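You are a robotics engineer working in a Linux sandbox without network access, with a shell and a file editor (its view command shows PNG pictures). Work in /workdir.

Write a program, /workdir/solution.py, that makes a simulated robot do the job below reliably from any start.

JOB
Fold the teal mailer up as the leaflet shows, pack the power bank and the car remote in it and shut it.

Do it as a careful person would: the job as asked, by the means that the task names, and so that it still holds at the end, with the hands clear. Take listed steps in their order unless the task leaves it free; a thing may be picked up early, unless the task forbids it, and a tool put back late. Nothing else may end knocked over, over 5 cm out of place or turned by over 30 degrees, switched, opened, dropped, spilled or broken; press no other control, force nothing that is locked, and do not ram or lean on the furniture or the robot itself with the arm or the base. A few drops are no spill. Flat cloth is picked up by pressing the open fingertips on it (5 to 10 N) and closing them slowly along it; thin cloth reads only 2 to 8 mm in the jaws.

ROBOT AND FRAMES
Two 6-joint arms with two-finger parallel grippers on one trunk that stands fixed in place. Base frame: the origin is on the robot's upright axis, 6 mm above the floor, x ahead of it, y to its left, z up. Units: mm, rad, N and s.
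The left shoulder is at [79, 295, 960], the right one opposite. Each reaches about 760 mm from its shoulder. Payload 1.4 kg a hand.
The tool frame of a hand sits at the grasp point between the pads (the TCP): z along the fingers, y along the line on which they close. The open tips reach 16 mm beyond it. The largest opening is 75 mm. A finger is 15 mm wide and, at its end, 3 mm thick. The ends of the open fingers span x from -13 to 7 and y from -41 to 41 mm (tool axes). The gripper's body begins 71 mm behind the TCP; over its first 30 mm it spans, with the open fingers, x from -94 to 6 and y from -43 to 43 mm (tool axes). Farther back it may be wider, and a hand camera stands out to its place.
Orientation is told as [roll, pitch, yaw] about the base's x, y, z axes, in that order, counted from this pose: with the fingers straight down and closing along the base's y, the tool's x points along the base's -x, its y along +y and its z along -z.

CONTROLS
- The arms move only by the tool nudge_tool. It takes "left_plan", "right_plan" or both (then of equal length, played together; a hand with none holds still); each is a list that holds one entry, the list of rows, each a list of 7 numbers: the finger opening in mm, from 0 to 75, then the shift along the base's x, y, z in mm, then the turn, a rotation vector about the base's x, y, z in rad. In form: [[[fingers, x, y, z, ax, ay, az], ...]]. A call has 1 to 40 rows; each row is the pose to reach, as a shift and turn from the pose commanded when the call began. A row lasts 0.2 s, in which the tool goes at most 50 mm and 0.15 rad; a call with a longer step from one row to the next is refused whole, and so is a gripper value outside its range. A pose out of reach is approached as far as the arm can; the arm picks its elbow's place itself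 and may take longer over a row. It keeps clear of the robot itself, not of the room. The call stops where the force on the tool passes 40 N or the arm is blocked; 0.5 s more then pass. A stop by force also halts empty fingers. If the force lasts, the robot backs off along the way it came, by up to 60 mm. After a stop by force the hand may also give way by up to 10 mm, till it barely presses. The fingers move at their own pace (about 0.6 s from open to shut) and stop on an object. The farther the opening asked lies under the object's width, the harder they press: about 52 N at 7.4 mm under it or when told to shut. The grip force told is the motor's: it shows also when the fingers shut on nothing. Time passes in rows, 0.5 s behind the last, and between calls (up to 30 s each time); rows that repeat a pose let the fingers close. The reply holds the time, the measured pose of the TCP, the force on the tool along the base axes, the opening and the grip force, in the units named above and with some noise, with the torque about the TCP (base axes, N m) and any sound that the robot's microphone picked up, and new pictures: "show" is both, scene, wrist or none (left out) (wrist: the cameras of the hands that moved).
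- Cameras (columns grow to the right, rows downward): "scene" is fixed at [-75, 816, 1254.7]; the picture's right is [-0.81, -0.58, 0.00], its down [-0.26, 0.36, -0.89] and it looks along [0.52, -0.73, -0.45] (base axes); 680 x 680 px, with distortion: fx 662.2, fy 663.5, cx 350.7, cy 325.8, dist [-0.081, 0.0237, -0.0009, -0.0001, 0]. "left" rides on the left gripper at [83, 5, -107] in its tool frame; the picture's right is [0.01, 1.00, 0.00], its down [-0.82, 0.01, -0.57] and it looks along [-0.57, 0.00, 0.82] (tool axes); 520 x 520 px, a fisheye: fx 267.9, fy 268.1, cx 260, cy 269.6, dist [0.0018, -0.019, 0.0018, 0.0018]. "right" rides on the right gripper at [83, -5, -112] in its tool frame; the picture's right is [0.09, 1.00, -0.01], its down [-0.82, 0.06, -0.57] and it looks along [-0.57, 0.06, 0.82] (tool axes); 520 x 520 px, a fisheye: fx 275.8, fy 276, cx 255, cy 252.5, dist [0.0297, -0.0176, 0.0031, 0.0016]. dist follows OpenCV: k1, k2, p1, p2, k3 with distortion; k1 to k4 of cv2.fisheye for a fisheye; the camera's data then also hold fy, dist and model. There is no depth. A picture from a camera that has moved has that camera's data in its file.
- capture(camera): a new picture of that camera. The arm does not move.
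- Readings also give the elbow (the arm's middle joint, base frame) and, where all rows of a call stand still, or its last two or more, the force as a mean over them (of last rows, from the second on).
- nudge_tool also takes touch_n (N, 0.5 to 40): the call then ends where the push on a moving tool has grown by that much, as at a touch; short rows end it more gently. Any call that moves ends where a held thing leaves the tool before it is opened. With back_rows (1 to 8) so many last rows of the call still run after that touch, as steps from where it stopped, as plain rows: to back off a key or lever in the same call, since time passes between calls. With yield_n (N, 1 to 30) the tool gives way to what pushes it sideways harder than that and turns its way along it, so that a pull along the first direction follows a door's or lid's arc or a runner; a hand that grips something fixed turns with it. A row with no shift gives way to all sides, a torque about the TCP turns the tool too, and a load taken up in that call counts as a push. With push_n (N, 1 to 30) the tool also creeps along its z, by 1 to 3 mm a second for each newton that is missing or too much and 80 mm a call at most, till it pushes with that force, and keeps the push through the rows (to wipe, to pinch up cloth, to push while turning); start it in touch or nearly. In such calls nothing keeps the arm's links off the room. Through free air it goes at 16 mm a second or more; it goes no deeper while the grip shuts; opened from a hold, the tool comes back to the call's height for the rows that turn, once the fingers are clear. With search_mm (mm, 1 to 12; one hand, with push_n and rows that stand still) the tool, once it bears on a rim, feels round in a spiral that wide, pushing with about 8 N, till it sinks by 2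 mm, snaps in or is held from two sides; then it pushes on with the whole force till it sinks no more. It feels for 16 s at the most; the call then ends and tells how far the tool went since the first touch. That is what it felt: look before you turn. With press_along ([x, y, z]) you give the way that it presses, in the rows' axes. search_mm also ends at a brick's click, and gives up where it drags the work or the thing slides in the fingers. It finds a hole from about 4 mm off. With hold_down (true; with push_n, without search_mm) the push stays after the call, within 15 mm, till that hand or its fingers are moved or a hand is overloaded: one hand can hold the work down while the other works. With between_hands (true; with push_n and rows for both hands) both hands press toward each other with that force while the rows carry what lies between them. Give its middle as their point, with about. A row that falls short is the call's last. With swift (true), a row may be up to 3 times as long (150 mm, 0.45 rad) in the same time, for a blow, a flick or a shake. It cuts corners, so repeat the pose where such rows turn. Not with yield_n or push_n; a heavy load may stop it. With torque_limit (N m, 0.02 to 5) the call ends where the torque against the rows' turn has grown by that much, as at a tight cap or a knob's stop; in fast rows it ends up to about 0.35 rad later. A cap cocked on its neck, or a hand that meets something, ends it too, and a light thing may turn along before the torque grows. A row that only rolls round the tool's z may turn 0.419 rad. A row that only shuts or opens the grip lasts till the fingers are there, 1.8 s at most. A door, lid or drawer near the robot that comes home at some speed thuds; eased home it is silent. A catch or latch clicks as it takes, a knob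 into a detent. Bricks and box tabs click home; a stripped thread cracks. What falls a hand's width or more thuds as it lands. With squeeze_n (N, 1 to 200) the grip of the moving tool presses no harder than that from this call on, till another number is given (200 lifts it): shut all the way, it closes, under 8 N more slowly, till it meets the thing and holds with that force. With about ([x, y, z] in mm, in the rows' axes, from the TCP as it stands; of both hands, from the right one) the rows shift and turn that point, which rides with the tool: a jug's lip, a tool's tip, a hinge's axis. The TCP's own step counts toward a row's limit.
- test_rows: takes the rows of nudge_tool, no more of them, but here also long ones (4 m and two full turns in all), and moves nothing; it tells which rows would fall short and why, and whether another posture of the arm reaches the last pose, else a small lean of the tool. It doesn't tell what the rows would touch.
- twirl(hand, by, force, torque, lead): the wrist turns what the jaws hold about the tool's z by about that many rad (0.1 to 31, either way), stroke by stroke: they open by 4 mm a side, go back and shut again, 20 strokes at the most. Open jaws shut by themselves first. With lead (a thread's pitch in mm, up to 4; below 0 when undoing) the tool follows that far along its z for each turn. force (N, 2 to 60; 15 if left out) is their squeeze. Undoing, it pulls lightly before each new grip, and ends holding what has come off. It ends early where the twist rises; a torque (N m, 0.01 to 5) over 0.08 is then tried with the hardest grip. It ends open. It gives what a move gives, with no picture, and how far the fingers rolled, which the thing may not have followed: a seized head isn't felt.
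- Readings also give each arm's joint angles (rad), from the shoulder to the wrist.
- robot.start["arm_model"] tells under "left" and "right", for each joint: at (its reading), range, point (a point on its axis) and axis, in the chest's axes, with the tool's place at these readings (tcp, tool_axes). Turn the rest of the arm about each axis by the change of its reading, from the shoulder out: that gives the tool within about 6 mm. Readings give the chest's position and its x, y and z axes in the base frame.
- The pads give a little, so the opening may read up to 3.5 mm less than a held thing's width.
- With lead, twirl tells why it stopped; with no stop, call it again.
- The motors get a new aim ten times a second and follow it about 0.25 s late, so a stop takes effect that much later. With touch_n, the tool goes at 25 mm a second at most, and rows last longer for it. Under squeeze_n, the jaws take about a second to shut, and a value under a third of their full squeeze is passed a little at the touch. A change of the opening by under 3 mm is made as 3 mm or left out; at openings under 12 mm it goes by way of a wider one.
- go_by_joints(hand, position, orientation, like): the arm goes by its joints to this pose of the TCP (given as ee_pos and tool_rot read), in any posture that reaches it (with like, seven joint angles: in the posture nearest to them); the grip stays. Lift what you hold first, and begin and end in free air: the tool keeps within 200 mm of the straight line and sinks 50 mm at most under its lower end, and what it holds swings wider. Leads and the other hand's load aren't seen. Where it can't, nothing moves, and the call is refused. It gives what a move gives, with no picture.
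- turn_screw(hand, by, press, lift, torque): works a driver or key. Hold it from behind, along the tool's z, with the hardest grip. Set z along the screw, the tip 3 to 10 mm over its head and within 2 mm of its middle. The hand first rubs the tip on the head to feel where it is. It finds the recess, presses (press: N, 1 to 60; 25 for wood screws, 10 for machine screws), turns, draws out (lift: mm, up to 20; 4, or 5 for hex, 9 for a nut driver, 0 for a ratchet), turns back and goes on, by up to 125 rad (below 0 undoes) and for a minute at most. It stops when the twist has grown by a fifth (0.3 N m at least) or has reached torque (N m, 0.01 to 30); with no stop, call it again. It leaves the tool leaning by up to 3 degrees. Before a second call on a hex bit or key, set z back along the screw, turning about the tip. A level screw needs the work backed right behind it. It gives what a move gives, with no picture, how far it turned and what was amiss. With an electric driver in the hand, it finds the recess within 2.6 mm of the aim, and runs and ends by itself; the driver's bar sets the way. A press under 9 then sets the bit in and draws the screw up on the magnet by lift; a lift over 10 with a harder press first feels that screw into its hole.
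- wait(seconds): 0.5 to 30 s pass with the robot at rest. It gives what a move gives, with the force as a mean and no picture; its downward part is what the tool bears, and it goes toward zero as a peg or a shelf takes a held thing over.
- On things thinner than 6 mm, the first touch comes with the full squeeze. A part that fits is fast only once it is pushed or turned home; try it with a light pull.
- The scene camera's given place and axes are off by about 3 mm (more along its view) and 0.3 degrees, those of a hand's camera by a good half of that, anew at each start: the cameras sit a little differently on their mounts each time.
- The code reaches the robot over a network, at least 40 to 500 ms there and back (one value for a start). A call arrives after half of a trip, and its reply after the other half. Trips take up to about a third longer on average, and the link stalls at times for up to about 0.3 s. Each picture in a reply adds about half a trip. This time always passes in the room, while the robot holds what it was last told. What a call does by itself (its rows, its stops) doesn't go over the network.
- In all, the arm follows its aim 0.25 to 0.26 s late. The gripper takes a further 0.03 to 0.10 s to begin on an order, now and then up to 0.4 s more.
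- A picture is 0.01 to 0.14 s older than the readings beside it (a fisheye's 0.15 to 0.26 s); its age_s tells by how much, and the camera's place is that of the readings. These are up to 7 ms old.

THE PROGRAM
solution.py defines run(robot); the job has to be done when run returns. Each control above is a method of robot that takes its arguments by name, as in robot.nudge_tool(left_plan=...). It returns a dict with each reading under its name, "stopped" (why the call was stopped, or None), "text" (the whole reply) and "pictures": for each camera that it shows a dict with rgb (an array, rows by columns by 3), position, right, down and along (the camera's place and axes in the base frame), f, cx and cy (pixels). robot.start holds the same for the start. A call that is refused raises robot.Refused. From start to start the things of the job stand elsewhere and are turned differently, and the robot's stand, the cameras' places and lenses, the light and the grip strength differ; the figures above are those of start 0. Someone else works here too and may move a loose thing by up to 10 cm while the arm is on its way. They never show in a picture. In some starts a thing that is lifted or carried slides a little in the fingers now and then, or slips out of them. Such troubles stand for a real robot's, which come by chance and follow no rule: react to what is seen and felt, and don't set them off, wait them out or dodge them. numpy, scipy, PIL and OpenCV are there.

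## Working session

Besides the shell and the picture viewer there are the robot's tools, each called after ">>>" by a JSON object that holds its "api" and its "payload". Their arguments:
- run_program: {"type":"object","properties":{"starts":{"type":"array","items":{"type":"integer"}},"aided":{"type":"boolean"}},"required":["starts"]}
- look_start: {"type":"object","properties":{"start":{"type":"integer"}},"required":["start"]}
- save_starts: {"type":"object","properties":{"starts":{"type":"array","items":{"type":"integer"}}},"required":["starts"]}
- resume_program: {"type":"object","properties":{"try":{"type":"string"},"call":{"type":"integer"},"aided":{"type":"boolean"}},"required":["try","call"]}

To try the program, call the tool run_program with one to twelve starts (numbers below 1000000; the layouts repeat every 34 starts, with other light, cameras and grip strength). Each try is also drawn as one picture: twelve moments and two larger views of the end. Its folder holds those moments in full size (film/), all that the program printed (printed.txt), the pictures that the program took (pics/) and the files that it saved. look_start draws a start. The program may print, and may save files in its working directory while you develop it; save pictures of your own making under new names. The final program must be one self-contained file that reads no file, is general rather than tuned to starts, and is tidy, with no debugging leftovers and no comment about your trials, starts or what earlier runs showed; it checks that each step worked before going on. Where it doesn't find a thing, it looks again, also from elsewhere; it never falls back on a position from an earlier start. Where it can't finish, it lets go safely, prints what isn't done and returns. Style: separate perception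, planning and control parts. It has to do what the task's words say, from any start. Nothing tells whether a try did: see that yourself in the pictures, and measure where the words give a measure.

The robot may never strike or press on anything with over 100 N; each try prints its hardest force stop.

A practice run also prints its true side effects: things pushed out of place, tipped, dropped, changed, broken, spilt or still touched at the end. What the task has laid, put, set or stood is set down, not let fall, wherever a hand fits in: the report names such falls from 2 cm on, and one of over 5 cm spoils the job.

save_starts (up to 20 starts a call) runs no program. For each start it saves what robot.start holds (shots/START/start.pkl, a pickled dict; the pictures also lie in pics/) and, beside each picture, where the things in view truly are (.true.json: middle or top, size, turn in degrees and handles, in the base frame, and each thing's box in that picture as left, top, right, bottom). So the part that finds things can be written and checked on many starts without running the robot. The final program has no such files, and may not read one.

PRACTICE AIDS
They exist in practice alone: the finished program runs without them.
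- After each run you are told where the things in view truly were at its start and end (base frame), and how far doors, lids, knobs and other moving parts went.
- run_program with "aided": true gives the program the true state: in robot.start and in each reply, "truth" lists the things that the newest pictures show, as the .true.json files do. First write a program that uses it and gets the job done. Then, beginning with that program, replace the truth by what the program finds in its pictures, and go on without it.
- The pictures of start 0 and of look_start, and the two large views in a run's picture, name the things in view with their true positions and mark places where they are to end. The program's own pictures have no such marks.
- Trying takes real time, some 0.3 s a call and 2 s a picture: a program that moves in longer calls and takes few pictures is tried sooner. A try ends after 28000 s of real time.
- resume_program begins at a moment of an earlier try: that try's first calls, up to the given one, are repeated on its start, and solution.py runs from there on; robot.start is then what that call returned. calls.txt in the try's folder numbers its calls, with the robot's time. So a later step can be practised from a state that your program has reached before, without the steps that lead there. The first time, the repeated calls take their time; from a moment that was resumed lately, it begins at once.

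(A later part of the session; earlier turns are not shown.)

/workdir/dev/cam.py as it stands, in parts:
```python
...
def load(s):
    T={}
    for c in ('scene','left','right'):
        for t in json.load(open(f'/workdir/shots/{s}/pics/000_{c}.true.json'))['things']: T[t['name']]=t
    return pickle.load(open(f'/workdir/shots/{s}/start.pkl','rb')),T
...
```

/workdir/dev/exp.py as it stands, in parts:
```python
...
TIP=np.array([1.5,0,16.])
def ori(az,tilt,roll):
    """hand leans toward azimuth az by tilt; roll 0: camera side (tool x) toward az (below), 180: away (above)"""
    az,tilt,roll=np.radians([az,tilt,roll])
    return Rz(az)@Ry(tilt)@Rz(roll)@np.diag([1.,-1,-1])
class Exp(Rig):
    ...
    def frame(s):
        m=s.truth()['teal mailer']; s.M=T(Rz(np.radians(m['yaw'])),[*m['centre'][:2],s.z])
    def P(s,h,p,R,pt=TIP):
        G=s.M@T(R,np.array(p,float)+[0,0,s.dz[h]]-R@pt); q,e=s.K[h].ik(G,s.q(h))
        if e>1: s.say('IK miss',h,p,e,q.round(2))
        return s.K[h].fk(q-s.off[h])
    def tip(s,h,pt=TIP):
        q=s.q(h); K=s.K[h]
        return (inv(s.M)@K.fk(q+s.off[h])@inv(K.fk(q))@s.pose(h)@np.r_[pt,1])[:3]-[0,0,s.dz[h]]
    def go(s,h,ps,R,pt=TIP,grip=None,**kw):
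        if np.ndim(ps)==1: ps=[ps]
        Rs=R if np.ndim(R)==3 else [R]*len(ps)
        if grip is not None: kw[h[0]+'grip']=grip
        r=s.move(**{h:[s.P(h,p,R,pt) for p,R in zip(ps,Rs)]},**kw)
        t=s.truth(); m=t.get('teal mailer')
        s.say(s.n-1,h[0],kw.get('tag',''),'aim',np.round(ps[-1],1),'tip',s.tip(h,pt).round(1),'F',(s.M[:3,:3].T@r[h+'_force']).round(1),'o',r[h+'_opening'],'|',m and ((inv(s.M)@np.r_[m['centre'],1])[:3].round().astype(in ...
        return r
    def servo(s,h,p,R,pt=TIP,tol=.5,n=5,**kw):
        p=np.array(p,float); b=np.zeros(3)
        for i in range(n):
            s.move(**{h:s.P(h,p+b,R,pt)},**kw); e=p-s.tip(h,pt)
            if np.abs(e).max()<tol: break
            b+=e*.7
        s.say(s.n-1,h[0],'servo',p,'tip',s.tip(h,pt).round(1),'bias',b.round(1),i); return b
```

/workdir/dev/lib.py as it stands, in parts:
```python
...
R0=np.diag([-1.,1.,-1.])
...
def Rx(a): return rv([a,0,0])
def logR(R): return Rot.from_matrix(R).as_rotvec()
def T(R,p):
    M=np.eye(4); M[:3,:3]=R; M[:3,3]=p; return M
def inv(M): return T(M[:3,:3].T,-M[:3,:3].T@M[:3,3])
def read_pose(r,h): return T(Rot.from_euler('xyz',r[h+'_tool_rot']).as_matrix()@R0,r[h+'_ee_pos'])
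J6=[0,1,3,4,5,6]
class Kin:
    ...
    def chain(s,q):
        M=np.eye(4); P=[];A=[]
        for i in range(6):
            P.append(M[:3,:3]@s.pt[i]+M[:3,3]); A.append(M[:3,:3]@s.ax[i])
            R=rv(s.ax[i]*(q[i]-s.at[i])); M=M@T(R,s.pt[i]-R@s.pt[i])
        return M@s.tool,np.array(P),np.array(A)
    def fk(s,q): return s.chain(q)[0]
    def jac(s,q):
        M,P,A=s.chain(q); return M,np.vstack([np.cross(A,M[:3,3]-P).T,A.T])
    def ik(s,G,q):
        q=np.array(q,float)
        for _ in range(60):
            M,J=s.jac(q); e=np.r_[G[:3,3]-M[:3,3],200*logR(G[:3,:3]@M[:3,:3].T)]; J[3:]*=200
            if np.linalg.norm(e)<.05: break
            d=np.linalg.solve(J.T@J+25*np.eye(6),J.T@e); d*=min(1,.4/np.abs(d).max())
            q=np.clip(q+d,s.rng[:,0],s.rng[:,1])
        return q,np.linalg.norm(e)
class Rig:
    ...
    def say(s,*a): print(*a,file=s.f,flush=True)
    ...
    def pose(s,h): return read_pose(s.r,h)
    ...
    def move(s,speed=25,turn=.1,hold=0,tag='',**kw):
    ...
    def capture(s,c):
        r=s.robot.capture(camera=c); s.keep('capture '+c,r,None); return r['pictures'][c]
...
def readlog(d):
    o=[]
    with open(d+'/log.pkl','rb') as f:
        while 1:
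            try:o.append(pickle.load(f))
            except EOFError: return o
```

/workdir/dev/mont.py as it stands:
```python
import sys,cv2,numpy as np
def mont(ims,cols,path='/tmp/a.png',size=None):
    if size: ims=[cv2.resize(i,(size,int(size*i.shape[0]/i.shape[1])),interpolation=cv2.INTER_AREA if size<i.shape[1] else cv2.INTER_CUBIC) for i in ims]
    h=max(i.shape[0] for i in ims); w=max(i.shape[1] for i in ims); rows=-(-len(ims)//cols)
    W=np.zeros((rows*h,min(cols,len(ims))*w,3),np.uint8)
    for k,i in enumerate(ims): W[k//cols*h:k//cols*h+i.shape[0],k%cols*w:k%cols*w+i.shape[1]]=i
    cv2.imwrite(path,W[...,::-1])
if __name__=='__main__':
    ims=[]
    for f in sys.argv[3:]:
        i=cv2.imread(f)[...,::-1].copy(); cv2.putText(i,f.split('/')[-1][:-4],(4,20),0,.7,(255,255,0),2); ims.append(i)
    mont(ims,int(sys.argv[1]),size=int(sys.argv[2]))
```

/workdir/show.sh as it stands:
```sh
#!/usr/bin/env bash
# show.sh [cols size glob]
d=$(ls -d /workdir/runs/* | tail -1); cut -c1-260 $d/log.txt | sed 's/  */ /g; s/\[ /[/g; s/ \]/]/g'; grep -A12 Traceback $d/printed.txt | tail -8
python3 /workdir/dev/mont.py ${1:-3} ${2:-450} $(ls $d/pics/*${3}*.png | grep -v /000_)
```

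```bash
cd /workdir && bash show.sh 3 450 2>/dev/null
```

```text
1 l aim [-35. -79.5 20.] tip [-35.1 -78.5 19.4] F [-3.2 -3.2 0.9] o 72.2 | ([0, 0, 0], -92.0, 0) 
4 l servo [-35. -79.5 7.] tip [-35.5 -79.3 5.6] bias [-0.1 -0.6 2.5] 2
5 l down aim [-35.1 -80.1 -2.5] tip [-34.1 -79.1 -0.1] F [-1.6 -0.9 5.] o 72.2 | ([0, 0, 0], -92.0, 0) 
6 l close aim [-35.1 -80.1 -2.5] tip [-35.6 -81.2 -0.4] F [1.5 0.8 5.9] o 58.3 | ([0, 1, 0], -92.0, 0) 
7 l roll-2 aim [-35.1 -49.2 -0.9] tip [-36.3 -50.3 0.5] F [-2. -3.4 3.5] o 57.8 | ([0, 1, 0], -92.0, 0) fw=1.1
 B [-36.2 -110.2 3.2] A [-36.3 -52.4 0.6]
8 l roll-5 aim [-35.1 -49.2 -0.9] tip [-36.8 -50.8 0.4] F [-2.6 -3. 2.4] o 57.8 | ([0, 1, 0], -92.0, 0) fw=1.1
 B [-36.5 -110.4 6.2] A [-36.8 -52.9 0.6]
9 l roll-10 aim [-35.1 -49.2 -0.9] tip [-37.2 -51.3 0.1] F [-2.9 -4. 2.5] o 57.8 | ([0, 1, 0], -92.0, 0) fw=1.1
 B [-36.7 -110.1 11.3] A [-37.2 -53.3 0.5]
IK miss left [-35.09484314 -49.18292634 -0.88479196] 12.410800679515582 [0.69 1.45 0.4 1.54 1.36 -0.94]
10 l roll-20 aim [-35.1 -49.2 -0.9] tip [-23.5 -23.8 0.7] F [-3.9 -5.4 11.8] o 57.4 | ([14, 18, 0], -91.0, 0) fw=1.1
 B [-22.7 -81.6 15.3] A [-23.5 -26. 1.3]
IK miss left [-35.09484314 -49.18292634 -0.88479196] 12.41080067951504 [0.69 1.45 0.4 1.54 1.36 -0.94]
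12 l open aim [-35.1 -49.2 -0.9] tip [-19.5 -21. 2.2] F [-4.5 -5.8 15.5] o 73.4 | ([18, 27, 0], -91.0, 0) fw=1.1
IK miss left [-35.09484314 -49.18292634 39.11520804] 28.13993019117 [0.69 1.42 0.28 1.54 1.36 -0.94]
13 l up aim [-35.1 -49.2 39.1] tip [-4.9 -6.3 29.2] F [1.6 1. -2.1] o 74.4 | ([20, 29, 0], -91.0, 0) fw=1.1
14 BAD ['left hand out of reach, approached as far as the arm canrow 4 (row 4: the arm would meet the other arm; short by 8.0 mm and 0.122 rad)']
  File "solution.py", line 8, in run
    g.go(L,[-35,-79.5,20],V(phi),grip=74)
    ~~~~^^^^^^^^^^^^^^^^^^^^^^^^^^^^^^^^^
  File "/workdir/dev/exp.py", line 28, in go
    r=s.move(**{h:[s.P(h,p,R,pt) for p,R in zip(ps,Rs)]},**kw)
  File "/workdir/dev/lib.py", line 86, in move
    if bad and 'touch_n' not in a: raise RuntimeError(bad)
                                   ^^^^^^^^^^^^^^^^^^^^^^^
```

View /tmp/a.png

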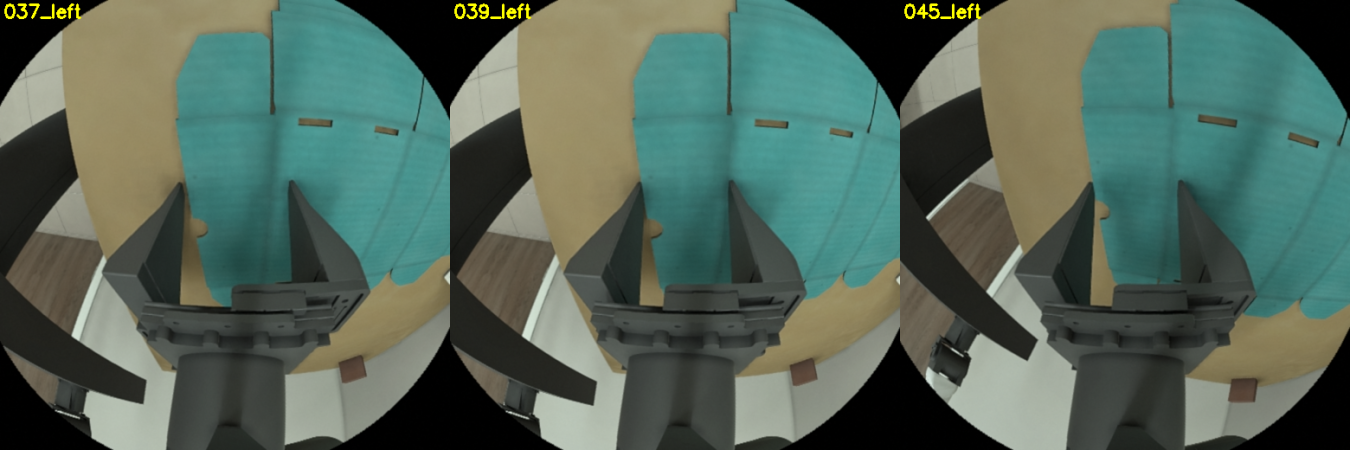

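```bash
cd /workdir && sed -i "s/'o',r\[h+'_opening'\],/'o',r[h+'_opening'],r[h+'_grip_force'],/" dev/exp.py && cat > solution.py <<'E'
import sys; sys.path.insert(0,'/workdir/dev')
from exp import *
def run(robot):
    g=Exp(robot,27); L,R='left','right'; g.dz[L]=-2.5
    g.move(right=T(R0,[280,-450,980]))
    V=lambda a:Rx(np.radians(a))@ori(180,12,0)
    for phi,press,op,turn,sq in ((3,8,50,.03,5),(3,10,50,.15,8),(3,10,40,.03,12),(3,10,50,.03,5)):
        g.frame()
        g.go(L,[-50,-79.5,20],V(phi),grip=74)
        b=g.servo(L,[-50,-79.5,8],V(phi),n=3); b[2]=0
        g.go(L,[-50,-79.5,-press]+b,V(phi),speed=4,tag='down')
        g.go(L,[-50,-79.5,-press]+b,V(phi),grip=op,squeeze_n=sq,hold=5,tag='close')
        A=np.array([1.5,31,16]); p=np.array([-50,-79.5,-press])+b+V(phi)@(A-TIP)
        for a in (0,-3,-6,-12) if turn<.05 else (-12,):
            g.go(L,p,V(a),pt=A,turn=turn,tag='roll%d'%a); g.say('    B',g.tip(L,np.array([7,-g.r['left_opening']/2,16])).round(1),'A',g.tip(L,np.array([7,g.r['left_opening']/2,16])).round(1))
        g.capture('left')
        g.go(L,p,V(a),pt=A,grip=74,hold=3,tag='open')
        g.go(L,p+[0,0,40],V(a),pt=A,tag='up')
E
```

```text
(no output)
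```

>>> {"api": "resume_program", "payload": {"try": "018_start27", "call": 26, "aided": true}}

```text
start 27: the program ran to its end; ended at 107 s after 48 calls; force stops 0; side effects: none; picture: runs/020_start27/film.png
truly, at the start (base frame, mm): teal mailer middle [452.0, -17.0, 734.0], turned -91.0 degrees; power bank middle [521.0, 287.0, 740.0], turned -98.0 degrees; teal mailer inside top [456.0, -17.0, 735.0], turned -91.0 degrees; car remote middle [495.0, -349.0, 741.0], turned -1.0 degrees; teal mailer left front ear middle [373.0, 91.0, 734.0], turned to -0.0 degrees (shut 90.0, open 0.0); teal mailer front wall middle [371.0, -17.0, 734.0], turned to 0.0 degrees (shut 90.0, open 0.0); teal mailer left outer wall middle [453.0, 100.0, 734.0], turned to -0.0 degrees (shut 90.0, open 0.0); teal mailer left wall top middle [454.0, 132.0, 734.0], turned to 0.0 degrees (shut 90.0, open 0.0); teal mailer right front ear middle [371.0, -124.0, 734.0], turned to -0.0 degrees (shut 90.0, open 0.0); teal mailer left inner wall middle [454.0, 164.0, 734.0], turned to 0.0 degrees (shut 90.0, open 0.0); teal mailer right outer wall middle [451.0, -135.0, 734.0], turned to -0.0 degrees (shut 90.0, open 0.0); teal mailer right wall top middle [451.0, -167.0, 734.0], turned to 0.0 degrees (shut 90.0, open 0.0); teal mailer right inner wall middle [450.0, -199.0, 734.0], turned to 0.0 degrees (shut 90.0, open 0.0); teal mailer left back ear middle [533.0, 90.0, 734.0], turned to 0.0 degrees (shut 90.0, open 0.0); teal mailer back wall middle [534.0, -18.0, 734.0], turned to -0.0 degrees (shut 90.0, open 0.0); teal mailer right back ear middle [531.0, -126.0, 734.0], turned to 0.0 degrees (shut 90.0, open 0.0)
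truly, at the end (base frame, mm): teal mailer middle [461.0, -18.0, 734.0], turned -90.0 degrees; power bank middle [521.0, 287.0, 740.0], turned -98.0 degrees; teal mailer inside top [465.0, -18.0, 735.0], turned -90.0 degrees; car remote middle [495.0, -349.0, 741.0], turned -1.0 degrees; teal mailer front wall middle [380.0, -17.0, 735.0], turned to 2.6 degrees (shut 90.0, open 0.0); teal mailer left front ear middle [381.0, 91.0, 735.0], turned to 0.0 degrees (shut 90.0, open 0.0); teal mailer left outer wall middle [461.0, 100.0, 734.0], turned to 0.0 degrees (shut 90.0, open 0.0); teal mailer left wall top middle [461.0, 132.0, 734.0], turned to -0.0 degrees (shut 90.0, open 0.0); teal mailer left inner wall middle [462.0, 164.0, 734.0], turned to 0.0 degrees (shut 90.0, open 0.0); teal mailer left back ear middle [541.0, 90.0, 734.0], turned to 0.0 degrees (shut 90.0, open 0.0); teal mailer right front ear middle [380.0, -125.0, 735.0], turned to 0.0 degrees (shut 90.0, open 0.0); teal mailer back wall middle [542.0, -18.0, 734.0], turned to -0.0 degrees (shut 90.0, open 0.0); teal mailer right outer wall middle [460.0, -135.0, 734.0], turned to 0.0 degrees (shut 90.0, open 0.0); teal mailer right wall top middle [460.0, -168.0, 734.0], turned to -0.0 degrees (shut 90.0, open 0.0); teal mailer right back ear middle [540.0, -126.0, 734.0], turned to 0.0 degrees (shut 90.0, open 0.0); teal mailer left lid wing middle [623.0, 80.0, 734.0], turned to 0.0 degrees (shut 90.0, open 0.0)
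truly, parts that move: teal mailer left front ear turns from 90 (shut) to 0 (open) degrees: -0 at the start, -0 to -0 on the way, 0 at the end; teal mailer front wall turns from 90 (shut) to 0 (open) degrees: 0 at the start, 0 to 16.5 on the way, 2.6 at the end; teal mailer left outer wall turns from 90 (shut) to 0 (open) degrees: -0 at the start, -0 to -0 on the way, 0 at the end; teal mailer left wall top turns from 90 (shut) to 0 (open) degrees: 0 at the start, 0 to 0 on the way, -0 at the end; teal mailer right front ear turns from 90 (shut) to 0 (open) degrees: -0 at the start, -0 to -0 on the way, 0 at the end; teal mailer left inner wall turns from 90 (shut) to 0 (open) degrees: 0 at the start, 0 to 0 on the way, 0 at the end; teal mailer right outer wall turns from 90 (shut) to 0 (open) degrees: -0 at the start, -0 to -0 on the way, 0 at the end; teal mailer right wall top turns from 90 (shut) to 0 (open) degrees: 0 at the start, 0 to 0 on the way, -0 at the end
```

```bash
cd /workdir && bash show.sh 4 380 2>/dev/null
```

```text
2 l aim [-50. -79.5 20.] tip [-50.2 -79.3 19.2] F [2.2 3.2 -0.9] o 72.2 0.1 | ([0, 0, 0], -92.0, 0) 
5 l servo [-50. -79.5 8.] tip [-48.7 -77.8 8.4] bias [-0.4 -1.7 0.6] 2
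6 l down aim [-50.4 -81.2 -8.] tip [-50. -79.4 -0.9] F [-0.8 -0.9 18.4] o 72.0 0.1 | ([0, 0, 0], -92.0, 0) 
7 l close aim [-50.4 -81.2 -8.] tip [-50.5 -82.3 -1.1] F [-0.9 -3.4 18.9] o 61.9 3.7 | ([0, -3, 0], -92.0, 0) 
8 l roll0 aim [-50.4 -50.2 -6.4] tip [-51.2 -52.6 0.2] F [-0.6 -4.2 13.2] o 57.4 9.1 | ([0, -2, 0], -92.0, 0) fw=3.4
 B [-56.3 -112.4 -0.] A [-56.6 -55. -0.9]
9 l roll-3 aim [-50.4 -50.2 -6.4] tip [-51.3 -52.8 -0.6] F [-1.1 -5.7 14.] o 57.1 8.3 | ([0, -2, 0], -92.0, 0) fw=6.3
 B [-56.7 -112.3 2.7] A [-56.7 -55.3 -1.4]
10 l roll-6 aim [-50.4 -50.2 -6.4] tip [-51.4 -52.9 -0.3] F [-0.8 -4.5 12.8] o 57.1 7.3 | ([0, -2, 0], -92.0, 0) fw=8.6
 B [-56.5 -112.2 5.3] A [-56.8 -55.5 -1.1]
11 l roll-12 aim [-50.4 -50.2 -6.4] tip [-52. -53.4 -0.5] F [-1.6 -4.9 10.1] o 56.6 5.5 | ([0, -2, 0], -92.0, 0) fw=14.7
 B [-57. -111.4 11.6] A [-57.4 -56.3 -1.]
13 l open aim [-50.4 -50.2 -6.4] tip [-52. -60.2 1.2] F [0.9 -2.4 15.7] o 73.2 0.0 | ([0, -1, 0], -92.0, 0) 
14 l up aim [-50.4 -50.2 33.6] tip [-49.2 -50.6 31.3] F [2.4 2.3 -1.4] o 73.7 0.0 | ([0, -1, 0], -92.0, 0) 
15 l aim [-50. -79.5 20.] tip [-49.8 -78.6 18.9] F [2.3 3.4 -1.2] o 73.7 0.0 | ([0, 0, 0], -92.0, 0) 
18 l servo [-50. -79.5 8.] tip [-49.6 -79.4 7.6] bias [-0.3 -0.1 -1.] 2
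19 l down aim [-50.3 -79.6 -10.] tip [-49.6 -79.9 -1.1] F [-2. -2.1 20.1] o 73.7 0.1 | ([0, 0, 0], -92.0, 0) 
20 l close aim [-50.3 -79.6 -10.] tip [-51.1 -81.3 -1.4] F [-1.8 -3.9 18.5] o 64.6 5.4 | ([-1, -3, 0], -91.0, 0) 
21 l roll-12 aim [-50.3 -48.7 -8.4] tip [-53. -52.1 -0.7] F [-0.3 -4.1 13.8] o 61.4 6.4 | ([-1, -3, 0], -91.0, 0) fw=16.3
 B [-58.1 -112.6 11.9] A [-58.4 -52.7 -1.6]
23 l open aim [-50.3 -48.7 -8.4] tip [-53.2 -56.7 1.] F [0.1 -2.6 15.6] o 73.0 0.0 | ([-1, -3, 0], -91.0, 0) fw=0.8
24 l up aim [-50.3 -48.7 31.6] tip [-49.4 -49. 28.] F [0.4 0.1 -0.7] o 73.4 0.0 | ([-1, -3, 0], -91.0, 0) fw=0.8
25 l aim [-50. -79.5 20.] tip [-50.5 -78.5 18.4] F [2.2 4. -1.5] o 73.4 0.1 | ([0, 0, 0], -91.0, 0) fw=0.8
26 l servo [-50. -79.5 8.] tip [-49.8 -79.7 8.3] bias [0. 0. 0.] 0
27 l down aim [-50. -79.5 -10.] tip [-50.4 -80.1 -1.3] F [-1.4 -0.9 22.6] o 73.4 0.1 | ([0, 0, 0], -91.0, 0) fw=0.8
28 l close aim [-50. -79.5 -10.] tip [-52. -81.6 -1.6] F [-0.6 -4.2 21.8] o 62.9 8.3 | ([0, -3, 0], -91.0, 0) fw=0.8
29 l roll0 aim [-50. -48.5 -8.4] tip [-52.5 -50.2 -0.3] F [-0.7 -6.4 19.] o 62.9 8.2 | ([0, -3, 0], -91.0, 0) fw=3.4
 B [-57.6 -112.6 -0.9] A [-57.9 -49.7 -1.3]
30 l roll-3 aim [-50. -48.5 -8.4] tip [-52.5 -50.8 -0.5] F [-1.6 -4.9 17.5] o 61.7 10.9 | ([0, -3, 0], -91.0, 0) fw=7.0
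 B [-57.6 -112.6 2.4] A [-57.9 -51.1 -1.5]
31 l roll-6 aim [-50. -48.5 -8.4] tip [-52.8 -50.9 -0.7] F [-1.1 -4.7 16.6] o 61.7 10.1 | ([0, -3, 0], -91.0, 0) fw=10.0
 B [-57.8 -112.6 5.2] A [-58.2 -51.2 -1.7]
32 l roll-12 aim [-50. -48.5 -8.4] tip [-53. -52.3 -0.9] F [1.1 0.1 16.3] o 59.5 7.4 | ([0, -2, 0], -91.0, 0) fw=16.5
 B [-58. -111.8 11.7] A [-58.4 -53.8 -1.6]
34 l open aim [-50. -48.5 -8.4] tip [-53.6 -58.7 0.5] F [-0.3 -3.4 17.1] o 73.9 0.0 | ([0, -2, 0], -91.0, 0) fw=2.0
35 l up aim [-50. -48.5 31.6] tip [-48.4 -48.5 27.7] F [0. -0.2 -1.] o 74.4 0.0 | ([0, -2, 0], -91.0, 0) fw=2.0
36 l aim [-50. -79.5 20.] tip [-48.7 -79.1 17.6] F [-1. -0.7 -0.5] o 74.4 0.0 | ([0, 0, 0], -91.0, 0) fw=2.0
39 l servo [-50. -79.5 8.] tip [-50.6 -79.9 6.6] bias [-1.3 -1.2 1.6] 2
40 l down aim [-51.3 -80.7 -10.] tip [-51.4 -80.1 -1.] F [1.3 0.3 22.7] o 74.4 0.0 | ([0, 0, 0], -91.0, 0) fw=2.0
41 l close aim [-51.3 -80.7 -10.] tip [-51.9 -81.8 -1.5] F [-1.9 -3.7 21.] o 64.8 5.9 | ([0, -4, 0], -90.0, 0) fw=1.9
42 l roll0 aim [-51.3 -49.7 -8.4] tip [-52.3 -50.8 -0.4] F [-0.5 -6.1 19.3] o 64.8 5.4 | ([0, -4, 0], -90.0, 0) fw=4.4
 B [-57.3 -114.3 -1.2] A [-57.7 -49.5 -1.5]
43 l roll-3 aim [-51.3 -49.7 -8.4] tip [-52.7 -51. -0.3] F [-0.6 -5.2 16.7] o 64.6 4.9 | ([0, -4, 0], -90.0, 0) fw=8.1
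 B [-57.9 -114.3 2.5] A [-58.1 -49.8 -1.5]
44 l roll-6 aim [-51.3 -49.7 -8.4] tip [-52.5 -50.9 -0.4] F [-1.1 -4.4 16.3] o 64.6 3.6 | ([0, -3, 0], -90.0, 0) fw=11.3
 B [-57.6 -114. 5.8] A [-57.9 -49.8 -1.6]
45 l roll-12 aim [-51.3 -49.7 -8.4] tip [-52.7 -46.5 -1.6] F [-1.8 -2. 13.3] o 50.2 0.1 | ([0, -4, 0], -90.0, 0) fw=2.6
 B [-57.7 -101.7 9.] A [-58.1 -52.6 -1.4]
47 l open aim [-51.3 -49.7 -8.4] tip [-53.1 -56.9 0.5] F [0. -1.4 17.7] o 73.7 0.0 | ([0, -4, 0], -90.0, 0) fw=2.6
48 l up aim [-51.3 -49.7 31.6] tip [-50. -49.5 29.3] F [-0.4 -0.8 -0.4] o 74.2 0.1 | ([0, -4, 0], -90.0, 0) fw=2.6
```

```bash
cd /workdir
cd dev && python -c "
from lib import *
import cam
d,T_=cam.load(27)
for h in ('left','right'):
    m=d['arm_model'][h]
    for k in m: print(h,k,np.round(m[k],2).tolist())
print([k for k in d if k not in ('pictures','arm_model')])
"
```

```text
left at [0.58, 0.35, 0.0, 1.41, 1.38, 1.57, 0.58]
left range [[-2.58, 3.02], [-1.54, 2.06], [0.0, 0.0], [0.03, 3.05], [-1.54, 1.54], [0.03, 3.11], [-2.06, 2.06]]
left point [[60.0, 300.0, -40.9], [76.7, 288.9, 0.0], [76.7, 288.9, 0.0], [152.5, 238.8, 247.9], [362.6, 99.9, 260.6], [395.9, 77.9, 186.9], [363.0, 99.4, 151.3]]
left axis [[0.0, 0.0, -1.0], [0.55, 0.83, 0.0], [0.0, 0.0, 0.0], [0.55, 0.83, 0.0], [0.55, 0.83, 0.0], [0.83, -0.55, 0.01], [-0.0, 0.01, 1.0]]Traceback (most recent call last):
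  File "<string>", line 7, in <module>
    for k in m: print(h,k,np.round(m[k],2).tolist())
                          ~~~~~~~~^^^^^^^^
    return _wrapfunc(a, 'round', decimals=decimals, out=out)
    return _wrapit(obj, method, *args, **kwds)
    result = getattr(arr, method)(*args, **kwds)
numpy._core._exceptions._UFuncOutputCastingError: Cannot cast ufunc 'multiply' output from dtype('float64') to dtype('bool') with casting rule 'same_kind'
```

View /workdir/runs/020_start27/film.png

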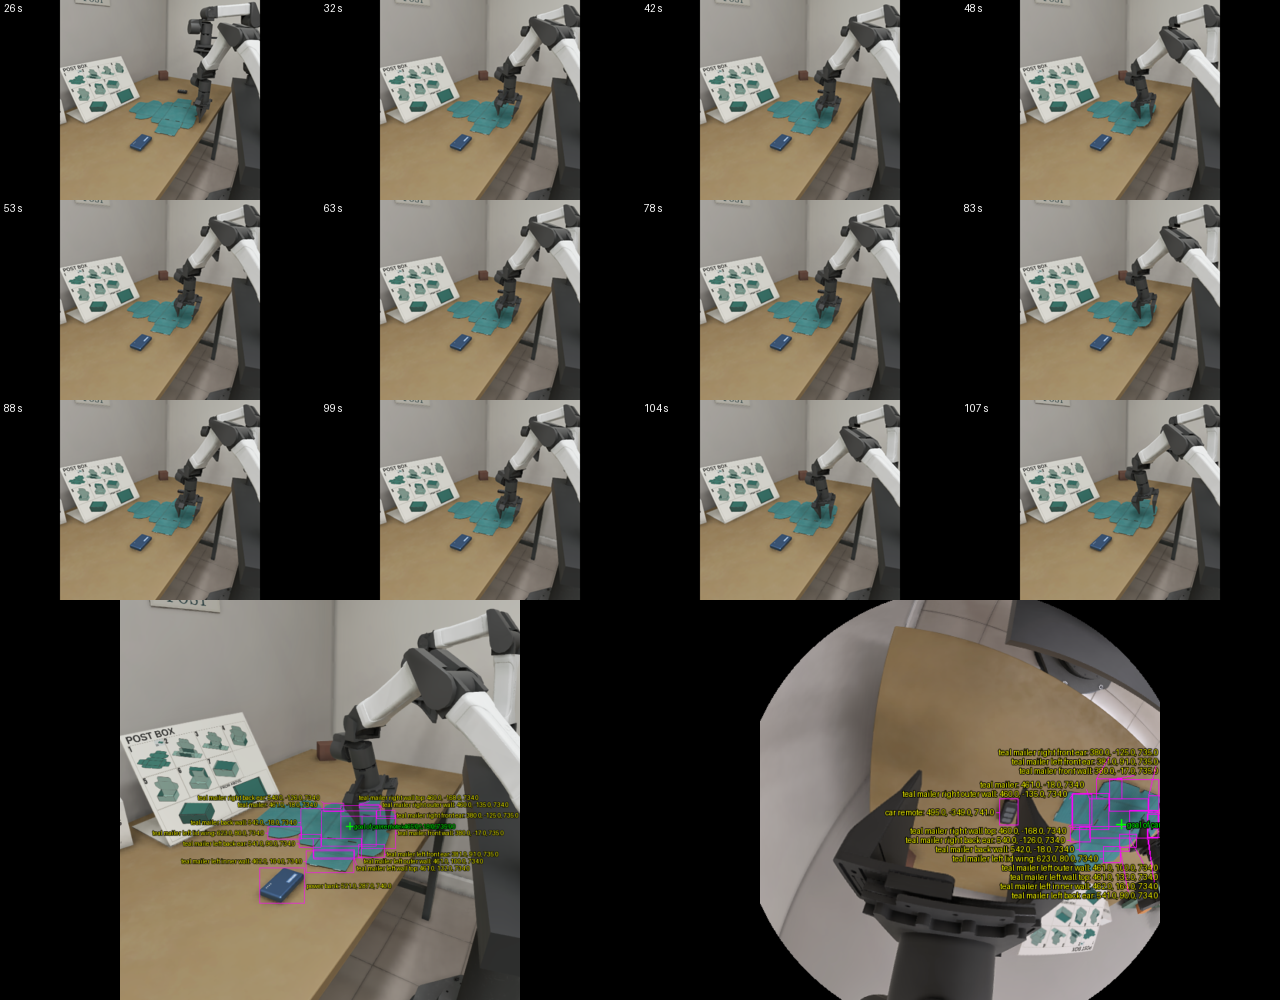

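```bash
cd /workdir/dev && cat > /tmp/r.py <<'E'
import sys; sys.path.insert(0,'/workdir/dev')
from exp import *
d,T_=cam.load(27); m=d['arm_model']['left']; print({k:m[k] for k in m if k not in('at','range','point','axis')})
K=Kin(m)
M,P,A=K.chain(np.array([0,0,np.pi/2,0,np.pi/2,0])); print(P.round(1),A.round(2),M.round(2))
for z in (740,800):
 for roll in (0,90):
  print('z',z,'roll',roll)
  for r in (200,250,300,350,400,450,500,550,600,650):
    ok=[]
    for t in range(-60,91,5):
        R=ori(180,t,roll); G=T(R,np.array([60+r,300,z])-R@TIP)
        q,e=K.ik(G,[0,.8,1.3,.8,1.57,0])
        if e<1: ok.append(t)
    print(r,ok[0] if ok else None,ok[-1] if ok else None,end=' | ')
  print()
E
python /tmp/r.py
```

```text
{'slides': [False, False, False, False, False, False, False], 'tcp': [319.3, 98.6, 20.3], 'tool_axes': [[-1.0, 0.0021, -0.002], [0.0021, 1.0, -0.0067], [0.002, -0.0067, -1.0]]}
[[  60.   300.   919.1]
 [  80.1  300.   960. ]
 [  80.   300.  1224. ]
 [ 325.   300.  1284. ]
 [ 398.9  300.  1323.5]
 [ 434.3  300.  1284. ]] [[ 0.  0. -1.]
 [-0.  1.  0.]
 [-0.  1. -0.]
 [-0.  1. -0.]
 [-0. -0.  1.]
 [-1. -0. -0.]] [[   0.     -0.      1.    565.18]
 [   0.      1.      0.    300.  ]
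 [  -1.      0.      0.   1240.05]
 [   0.      0.      0.      1.  ]]
z 740 roll 0
200 -60 30 | 250 -45 40 | 300 -35 55 | 350 -30 60 | 400 -20 65 | 450 -5 70 | 500 5 75 | 550 15 80 | 600 25 90 | 650 40 90 | 
z 740 roll 90
200 -60 20 | 250 -50 35 | 300 -40 50 | 350 -35 55 | 400 -25 60 | 450 -15 65 | 500 -5 70 | 550 5 80 | 600 15 85 | 650 30 90 | 
z 800 roll 0
200 -55 35 | 250 -40 45 | 300 -35 55 | 350 -25 65 | 400 -15 70 | 450 -5 75 | 500 5 80 | 550 15 85 | 600 30 90 | 650 40 90 | 
z 800 roll 90
200 -55 30 | 250 -45 35 | 300 -35 50 | 350 -30 60 | 400 -20 65 | 450 -10 70 | 500 -5 75 | 550 10 80 | 600 20 90 | 650 30 90 | 
```

```bash
cd /workdir/dev
cat > /tmp/k.py <<'E'
import sys; sys.path.insert(0,'/workdir/dev')
from exp import *
import glob
d,T_=cam.load(27); K=Kin(d['arm_model']['left'])
X=[];Y=[]
for dd in sorted(glob.glob('/workdir/runs/0[12]*_start27')):
  for e in readlog(dd)[1:]:
    if not e['what'].startswith('move') or e['stopped']: continue
    q=np.array(e['left_joint angles'])[J6]; P=read_pose(e,'left')
    q1,_=K.ik(P,q); q2,er=K.ik(e['cmd']['left'],q)
    if er>.2 or np.abs(q2-q1).max()<1e-4: continue
    M,J=K.jac(q); J[:3]/=1000
    X.append(q2-q1); Y.append(-J.T@np.r_[e['left_force'],e['left_torque']])
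X=np.array(X);Y=np.array(Y);print(len(X))
from scipy.stats import theilslopes
for i in range(6):
    s=theilslopes(Y[:,i],X[:,i]); r=Y[:,i]-s[0]*X[:,i]-s[1]
    print(i,'k %.1f b %.2f'%s[:2],'res mad %.3f'%np.median(np.abs(r)),'tau pct',np.percentile(Y[:,i],[2,25,50,75,98]).round(2),'dq',np.percentile(X[:,i],[2,25,50,75,98]).round(4))
E
python /tmp/k.py
```

```text
266
0 k 129.1 b -0.00 res mad 0.353 tau pct [-1.45 -0.15  0.13  0.55  2.2 ] dq [-0.0103 -0.0017  0.001   0.0032  0.0089]
1 k 167.1 b -0.39 res mad 1.612 tau pct [-0.61  0.07  0.73  5.    8.1 ] dq [-0.017  -0.0012  0.0067  0.0168  0.0266]
2 k -0.3 b 0.55 res mad 1.071 tau pct [-1.13 -0.15  0.55  2.13  4.26] dq [-0.0303 -0.0068  0.0017  0.008   0.0289]
3 k 12.3 b -0.12 res mad 0.245 tau pct [-1.28 -0.52 -0.09  0.14  1.24] dq [-0.0564 -0.0137  0.0022  0.014   0.0432]
4 k 12.3 b -0.01 res mad 0.110 tau pct [-0.61 -0.08  0.03  0.32  0.79] dq [-0.0583 -0.0033  0.0031  0.0354  0.0469]
5 k 9.3 b -0.02 res mad 0.050 tau pct [-0.24 -0.11 -0.03  0.01  0.19] dq [-0.0177 -0.0048 -0.0018  0.0013  0.0165]
```

```bash
cd /workdir/dev && cat > /tmp/k.py <<'E'
import sys; sys.path.insert(0,'/workdir/dev')
from exp import *
d,T_=cam.load(27); K=Kin(d['arm_model']['left'])
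for e in readlog('/workdir/runs/020_start27')[2:30]:
    if not e['what'].startswith('move') or e['stopped']: continue
    q=np.array(e['left_joint angles'])[J6]; P=read_pose(e,'left')
    q1,_=K.ik(P,q); q2,er=K.ik(e['cmd']['left'],q)
    M,J=K.jac(q); J[:3]/=1000
    print(e['n'],e['what'][5:],((q2-q1)*1000).round().astype(int),(-J.T@np.r_[e['left_force'],e['left_torque']]).round(2))
print(e['text'][:1500].split('truth')[0])
E
python /tmp/k.py | sed 's/  */ /g'
```

```text
2 [-2 -5 6 -5 -5 1] [ 0.12 0.34 1.26 0.9 -0.05 0.11]
3 [ 2 -3 2 -2 1 0] [-0.37 -0.08 -0.79 -0.59 0.1 -0.11]
4 [ 2 -5 5 -2 -1 1] [ 0.17 -0.22 -0.52 -0.33 -0.07 -0.06]
5 [ 1 -10 17 -9 -1 1] [ 0.04 0.12 -0.41 -0.35 -0.04 -0.05]
6 down [ 1 5 27 -41 -1 0] [-0.01 6.66 3.04 -0.49 0.13 -0.1 ]
7 close [ 2 11 14 -35 7 -5] [-0.63 6.76 2.69 -0.62 0.14 -0.13]
8 roll0 [ -1 9 16 -42 2 -6] [-0.92 4.79 1.63 -0.57 -0.04 -0.1 ]
9 roll-3 [ -2 1 27 -52 0 -2] [-1.18 4.96 1.3 -0.96 0.09 -0.14]
10 roll-6 [ -4 9 10 -32 -6 -7] [-0.92 4.68 1.41 -0.83 0.06 -0.15]
11 roll-12 [ -3 3 18 -40 -4 -6] [-0.77 3.47 0.55 -1.2 0.08 -0.17]
13 open [ -6 4 22 -67 10 -12] [-0.95 6.4 2.81 -0.6 0.22 -0.14]
14 up [ 0 -8 6 1 6 -4] [-0.26 -0.03 0.8 0.82 0.09 0.14]
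15 [ 4 -9 12 -8 7 4] [ 0.14 0.22 1.23 0.91 -0.01 0.12]
16 [ 4 4 4 -9 8 4] [ 0.07 -0.09 -0.32 -0.25 -0.04 -0.03]
17 [ 2 -2 8 -10 7 4] [ 0.07 -0.15 -0.7 -0.52 -0.02 -0.1 ]
18 [ 1 -2 7 -7 5 1] [ 0.09 -0.11 0.06 0.1 -0.01 0.04]
19 down [ 1 13 20 -44 8 2] [ 0.09 6.95 2.7 -0.9 0.15 -0.16]
20 close [ -2 9 27 -57 -3 -6] [-0.45 6.5 2.31 -0.8 -0.07 -0.1 ]
21 roll-12 [ -3 9 14 -44 -7 -3] [-1.05 5.3 1.8 -0.95 0.18 -0.16]
23 open [ 0 9 21 -68 11 -4] [-0.76 6.18 2.51 -0.8 0.11 -0.15]
24 up [ 3 -11 6 2 12 0] [-0.06 -0.22 -0.02 0.11 0.09 -0.03]
25 [ 5 -11 14 -12 6 6] [ 0.33 0.21 1.37 1.04 -0.09 0.19]
26 [ 1 -2 5 -7 4 3] [ 0.2 -0.26 -0.14 -0.03 -0.05 0.04]
27 down [ 1 12 21 -48 4 2] [ 0.14 8.11 3.68 -0.59 0.14 -0.09]
28 close [ 1 12 21 -55 0 -4] [-0.93 8.06 3.39 -0.42 -0.09 -0.07]
29 roll0 [ -2 16 9 -39 -8 -5] [-1.53 6.91 2.36 -0.73 0.06 -0.11]
time: 78.7
left_ee_pos: [386.4, 24.9, 754.2]
left_tool_rot: [0.045, -0.223, -1.661]
left_force: [-6.4, 0.8, 19.0]
left_torque: [0.09, -0.48, -0.03]
left_opening: 62.9
left_grip_force: 8.2
left_joint angles: [0.723, 0.789, 0.0, 1.648, 0.538, 1.417, -0.922]
left_elbow: [215.0, 163.0, 1146.1]
right_ee_pos: [278.2, -449.9, 979.7]
right_tool_rot: [-0.007, 0.002, -0.002]
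right_force: [-0.8, 1.4, -0.9]
right_torque: [-0.02, 0.01, -0.01]
right_opening: 74.9
right_grip_force: 0.0
right_joint angles: [-0.515, 0.112, 0.0, 1.709, 1.319, 1.578, -0.513]
right_elbow: [102.9, -323.9, 1222.2]
left joints allow a turn about the tool's z of: [1.047, -3.142]
chest position: [-0.2, -0.0, 960.0]
chest axes: [[1.0, 0.0, 0.0004], [0.0, 1.0, 0.0], [-0.0004, 0.0, 1.0]]
```

```bash
cd /workdir && python - <<'E'
s=open('dev/exp.py').read()
s=s.replace("""    def P(s,h,p,R,pt=TIP):""","""    F=None; KJ=np.array([80,80,80,12,12,10.])
    def P(s,h,p,R,pt=TIP):""").replace("""        return s.K[h].fk(q-s.off[h])""","""        if e>5: raise RuntimeError('ik')
        if s.F is not None: q=q+s.K[h].jac(q)[1][:3].T@(s.M[:3,:3]@s.F)/1000/s.KJ
        return s.K[h].fk(q-s.off[h])""")
open('dev/exp.py','w').write(s)
E
cat > solution.py <<'E'
import sys; sys.path.insert(0,'/workdir/dev')
from exp import *
def run(robot):
    g=Exp(robot,27); L,R='left','right'; g.dz[L]=-2.5
    g.move(right=T(R0,[280,-450,980]))
    C=np.array([7,0,16.])
    def ang(V):
        q=g.q(L);K=g.K[L]; g.say('     rot err',np.degrees(logR((inv(g.M)@K.fk(q+g.off[L])@inv(K.fk(q))@g.pose(L))[:3,:3]@V.T)).round(1))
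    for V in (ori(215,35,0),ori(170,35,0)):
        p=np.array([-50,0,1.5])
        g.go(L,p+[0,0,20],V,pt=C,grip=0); g.go(L,p+[0,0,3],V,pt=C); ang(V)
        for dz in (5,10,20): g.go(L,p-[0,0,dz],V,pt=C,speed=3,tag='plain')
        g.go(L,p-[0,0,dz],V,pt=C,hold=30,tag='hold'); ang(V)
        g.go(L,p+[0,0,20],V,pt=C); g.go(L,p+[0,0,3],V,pt=C); g.go(L,p-[0,0,1],V,pt=C)
        for f in (2,4,7,10):
            g.F=np.array([0,0,-f]); g.go(L,p-[0,0,1],V,pt=C,speed=3,tag='ff%d'%f)
        g.go(L,p-[0,0,1],V,pt=C,hold=30,tag='hold'); ang(V)
        g.F=None; g.go(L,p,V,pt=C,speed=5); g.go(L,p+[0,0,20],V,pt=C); g.go(L,p+[0,0,1],V,pt=C)
        g.go(L,p+[0,0,1],V,pt=C,hold=10,push_n=10,press_along=[0,0,-1],hold_down=True,tag='pushn'); ang(V)
        g.say([(k,v) for k,v in g.r.items() if k not in robot.start])
        g.go(L,p+[0,0,30],V,pt=C)
E
```

```text
(no output)
```

>>> {"api": "resume_program", "payload": {"try": "018_start27", "call": 26, "aided": true}}

```text
start 27: the program crashed; ended at 93 s after 33 calls; force stops 1, the hardest at 42 N; side effects: post box is still touched; picture: runs/021_start27/film.png
truly, at the start (base frame, mm): teal mailer middle [452.0, -17.0, 734.0], turned -91.0 degrees; power bank middle [521.0, 287.0, 740.0], turned -98.0 degrees; teal mailer inside top [456.0, -17.0, 735.0], turned -91.0 degrees; car remote middle [495.0, -349.0, 741.0], turned -1.0 degrees; teal mailer left front ear middle [373.0, 91.0, 734.0], turned to -0.0 degrees (shut 90.0, open 0.0); teal mailer front wall middle [371.0, -17.0, 734.0], turned to 0.0 degrees (shut 90.0, open 0.0); teal mailer left outer wall middle [453.0, 100.0, 734.0], turned to -0.0 degrees (shut 90.0, open 0.0); teal mailer left wall top middle [454.0, 132.0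, 734.0], turned to 0.0 degrees (shut 90.0, open 0.0); teal mailer right front ear middle [371.0, -124.0, 734.0], turned to -0.0 degrees (shut 90.0, open 0.0); teal mailer left inner wall middle [454.0, 164.0, 734.0], turned to 0.0 degrees (shut 90.0, open 0.0); teal mailer right outer wall middle [451.0, -135.0, 734.0], turned to -0.0 degrees (shut 90.0, open 0.0); teal mailer right wall top middle [451.0, -167.0, 734.0], turned to 0.0 degrees (shut 90.0, open 0.0); teal mailer right inner wall middle [450.0, -199.0, 734.0], turned to 0.0 degrees (shut 90.0, open 0.0); teal mailer left back ear middle [533.0, 90.0, 734.0], turned to 0.0 degrees (shut 90.0, open 0.0); teal mailer back wall middle [534.0, -18.0, 734.0], turned to -0.0 degrees (shut 90.0, open 0.0); teal mailer right back ear middle [531.0, -126.0, 734.0], turned to 0.0 degrees (shut 90.0, open 0.0)
truly, at the end (base frame, mm): teal mailer middle [485.0, -34.0, 734.0], turned -92.0 degrees; power bank middle [521.0, 287.0, 740.0], turned -98.0 degrees; teal mailer inside top [489.0, -34.0, 735.0], turned -92.0 degrees; car remote middle [495.0, -349.0, 741.0], turned -1.0 degrees; teal mailer left outer wall middle [489.0, 84.0, 734.0], turned to 0.0 degrees (shut 90.0, open 0.0); teal mailer left front ear middle [409.0, 77.0, 734.0], turned to 0.0 degrees (shut 90.0, open 0.0); teal mailer left wall top middle [491.0, 116.0, 734.0], turned to 0.0 degrees (shut 90.0, open 0.0); teal mailer front wall middle [404.0, -31.0, 734.0], turned to 0.0 degrees (shut 90.0, open 0.0); teal mailer left back ear middle [569.0, 71.0, 734.0], turned to 0.0 degrees (shut 90.0, open 0.0); teal mailer back wall middle [567.0, -37.0, 734.0], turned to 0.0 degrees (shut 90.0, open 0.0); teal mailer left inner wall middle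 [492.0, 148.0, 734.0], turned to 0.0 degrees (shut 90.0, open 0.0); teal mailer left lid wing middle [651.0, 58.0, 734.0], turned to 0.0 degrees (shut 90.0, open 0.0); teal mailer right outer wall middle [481.0, -151.0, 734.0], turned to 0.0 degrees (shut 90.0, open 0.0); teal mailer lid middle [647.0, -40.0, 734.0], turned to -0.0 degrees (shut 90.0, open 0.0); teal mailer right front ear middle [401.0, -139.0, 734.0], turned to 0.0 degrees (shut 90.0, open 0.0); teal mailer right back ear middle [562.0, -145.0, 734.0], turned to 0.0 degrees (shut 90.0, open 0.0)
truly, parts that move: teal mailer left front ear turns from 90 (shut) to 0 (open) degrees: -0 at the start, -0 to -0 on the way, 0 at the end; teal mailer front wall turns from 90 (shut) to 0 (open) degrees: 0 at the start, 0 to 0 on the way, 0 at the end; teal mailer left outer wall turns from 90 (shut) to 0 (open) degrees: -0 at the start, -0 to -0 on the way, 0 at the end; teal mailer left wall top turns from 90 (shut) to 0 (open) degrees: 0 at the start, 0 to 0 on the way, 0 at the end; teal mailer right front ear turns from 90 (shut) to 0 (open) degrees: -0 at the start, -0 to -0 on the way, 0 at the end; teal mailer left inner wall turns from 90 (shut) to 0 (open) degrees: 0 at the start, 0 to 0 on the way, 0 at the end; teal mailer right outer wall turns from 90 (shut) to 0 (open) degrees: -0 at the start, -0 to 0.1 on the way, 0 at the end; teal mailer right wall top turns from 90 (shut) to 0 (open) degrees: 0 at the start, 0 to 0 on the way, 0 at the end
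Traceback (most recent call last):
  File "solution.py", line 16, in run
    g.F=np.array([0,0,-f]); g.go(L,p-[0,0,1],V,pt=C,speed=3,tag='ff%d'%f)
                            ~~~~^^^^^^^^^^^^^^^^^^^^^^^^^^^^^^^^^^^^^^^^^
  File "/workdir/dev/exp.py", line 31, in go
    r=s.move(**{h:[s.P(h,p,R,pt) for p,R in zip(ps,Rs)]},**kw)
  File "/workdir/dev/lib.py", line 86, in move
    if bad and 'touch_n' not in a: raise RuntimeError(bad)
                                   ^^^^^^^^^^^^^^^^^^^^^^^
RuntimeError: stopped in row 4 (left hand): the force on the tool passed its limit at 42 N (the readings are from after the stop); the commanded pose is now the measured one
```

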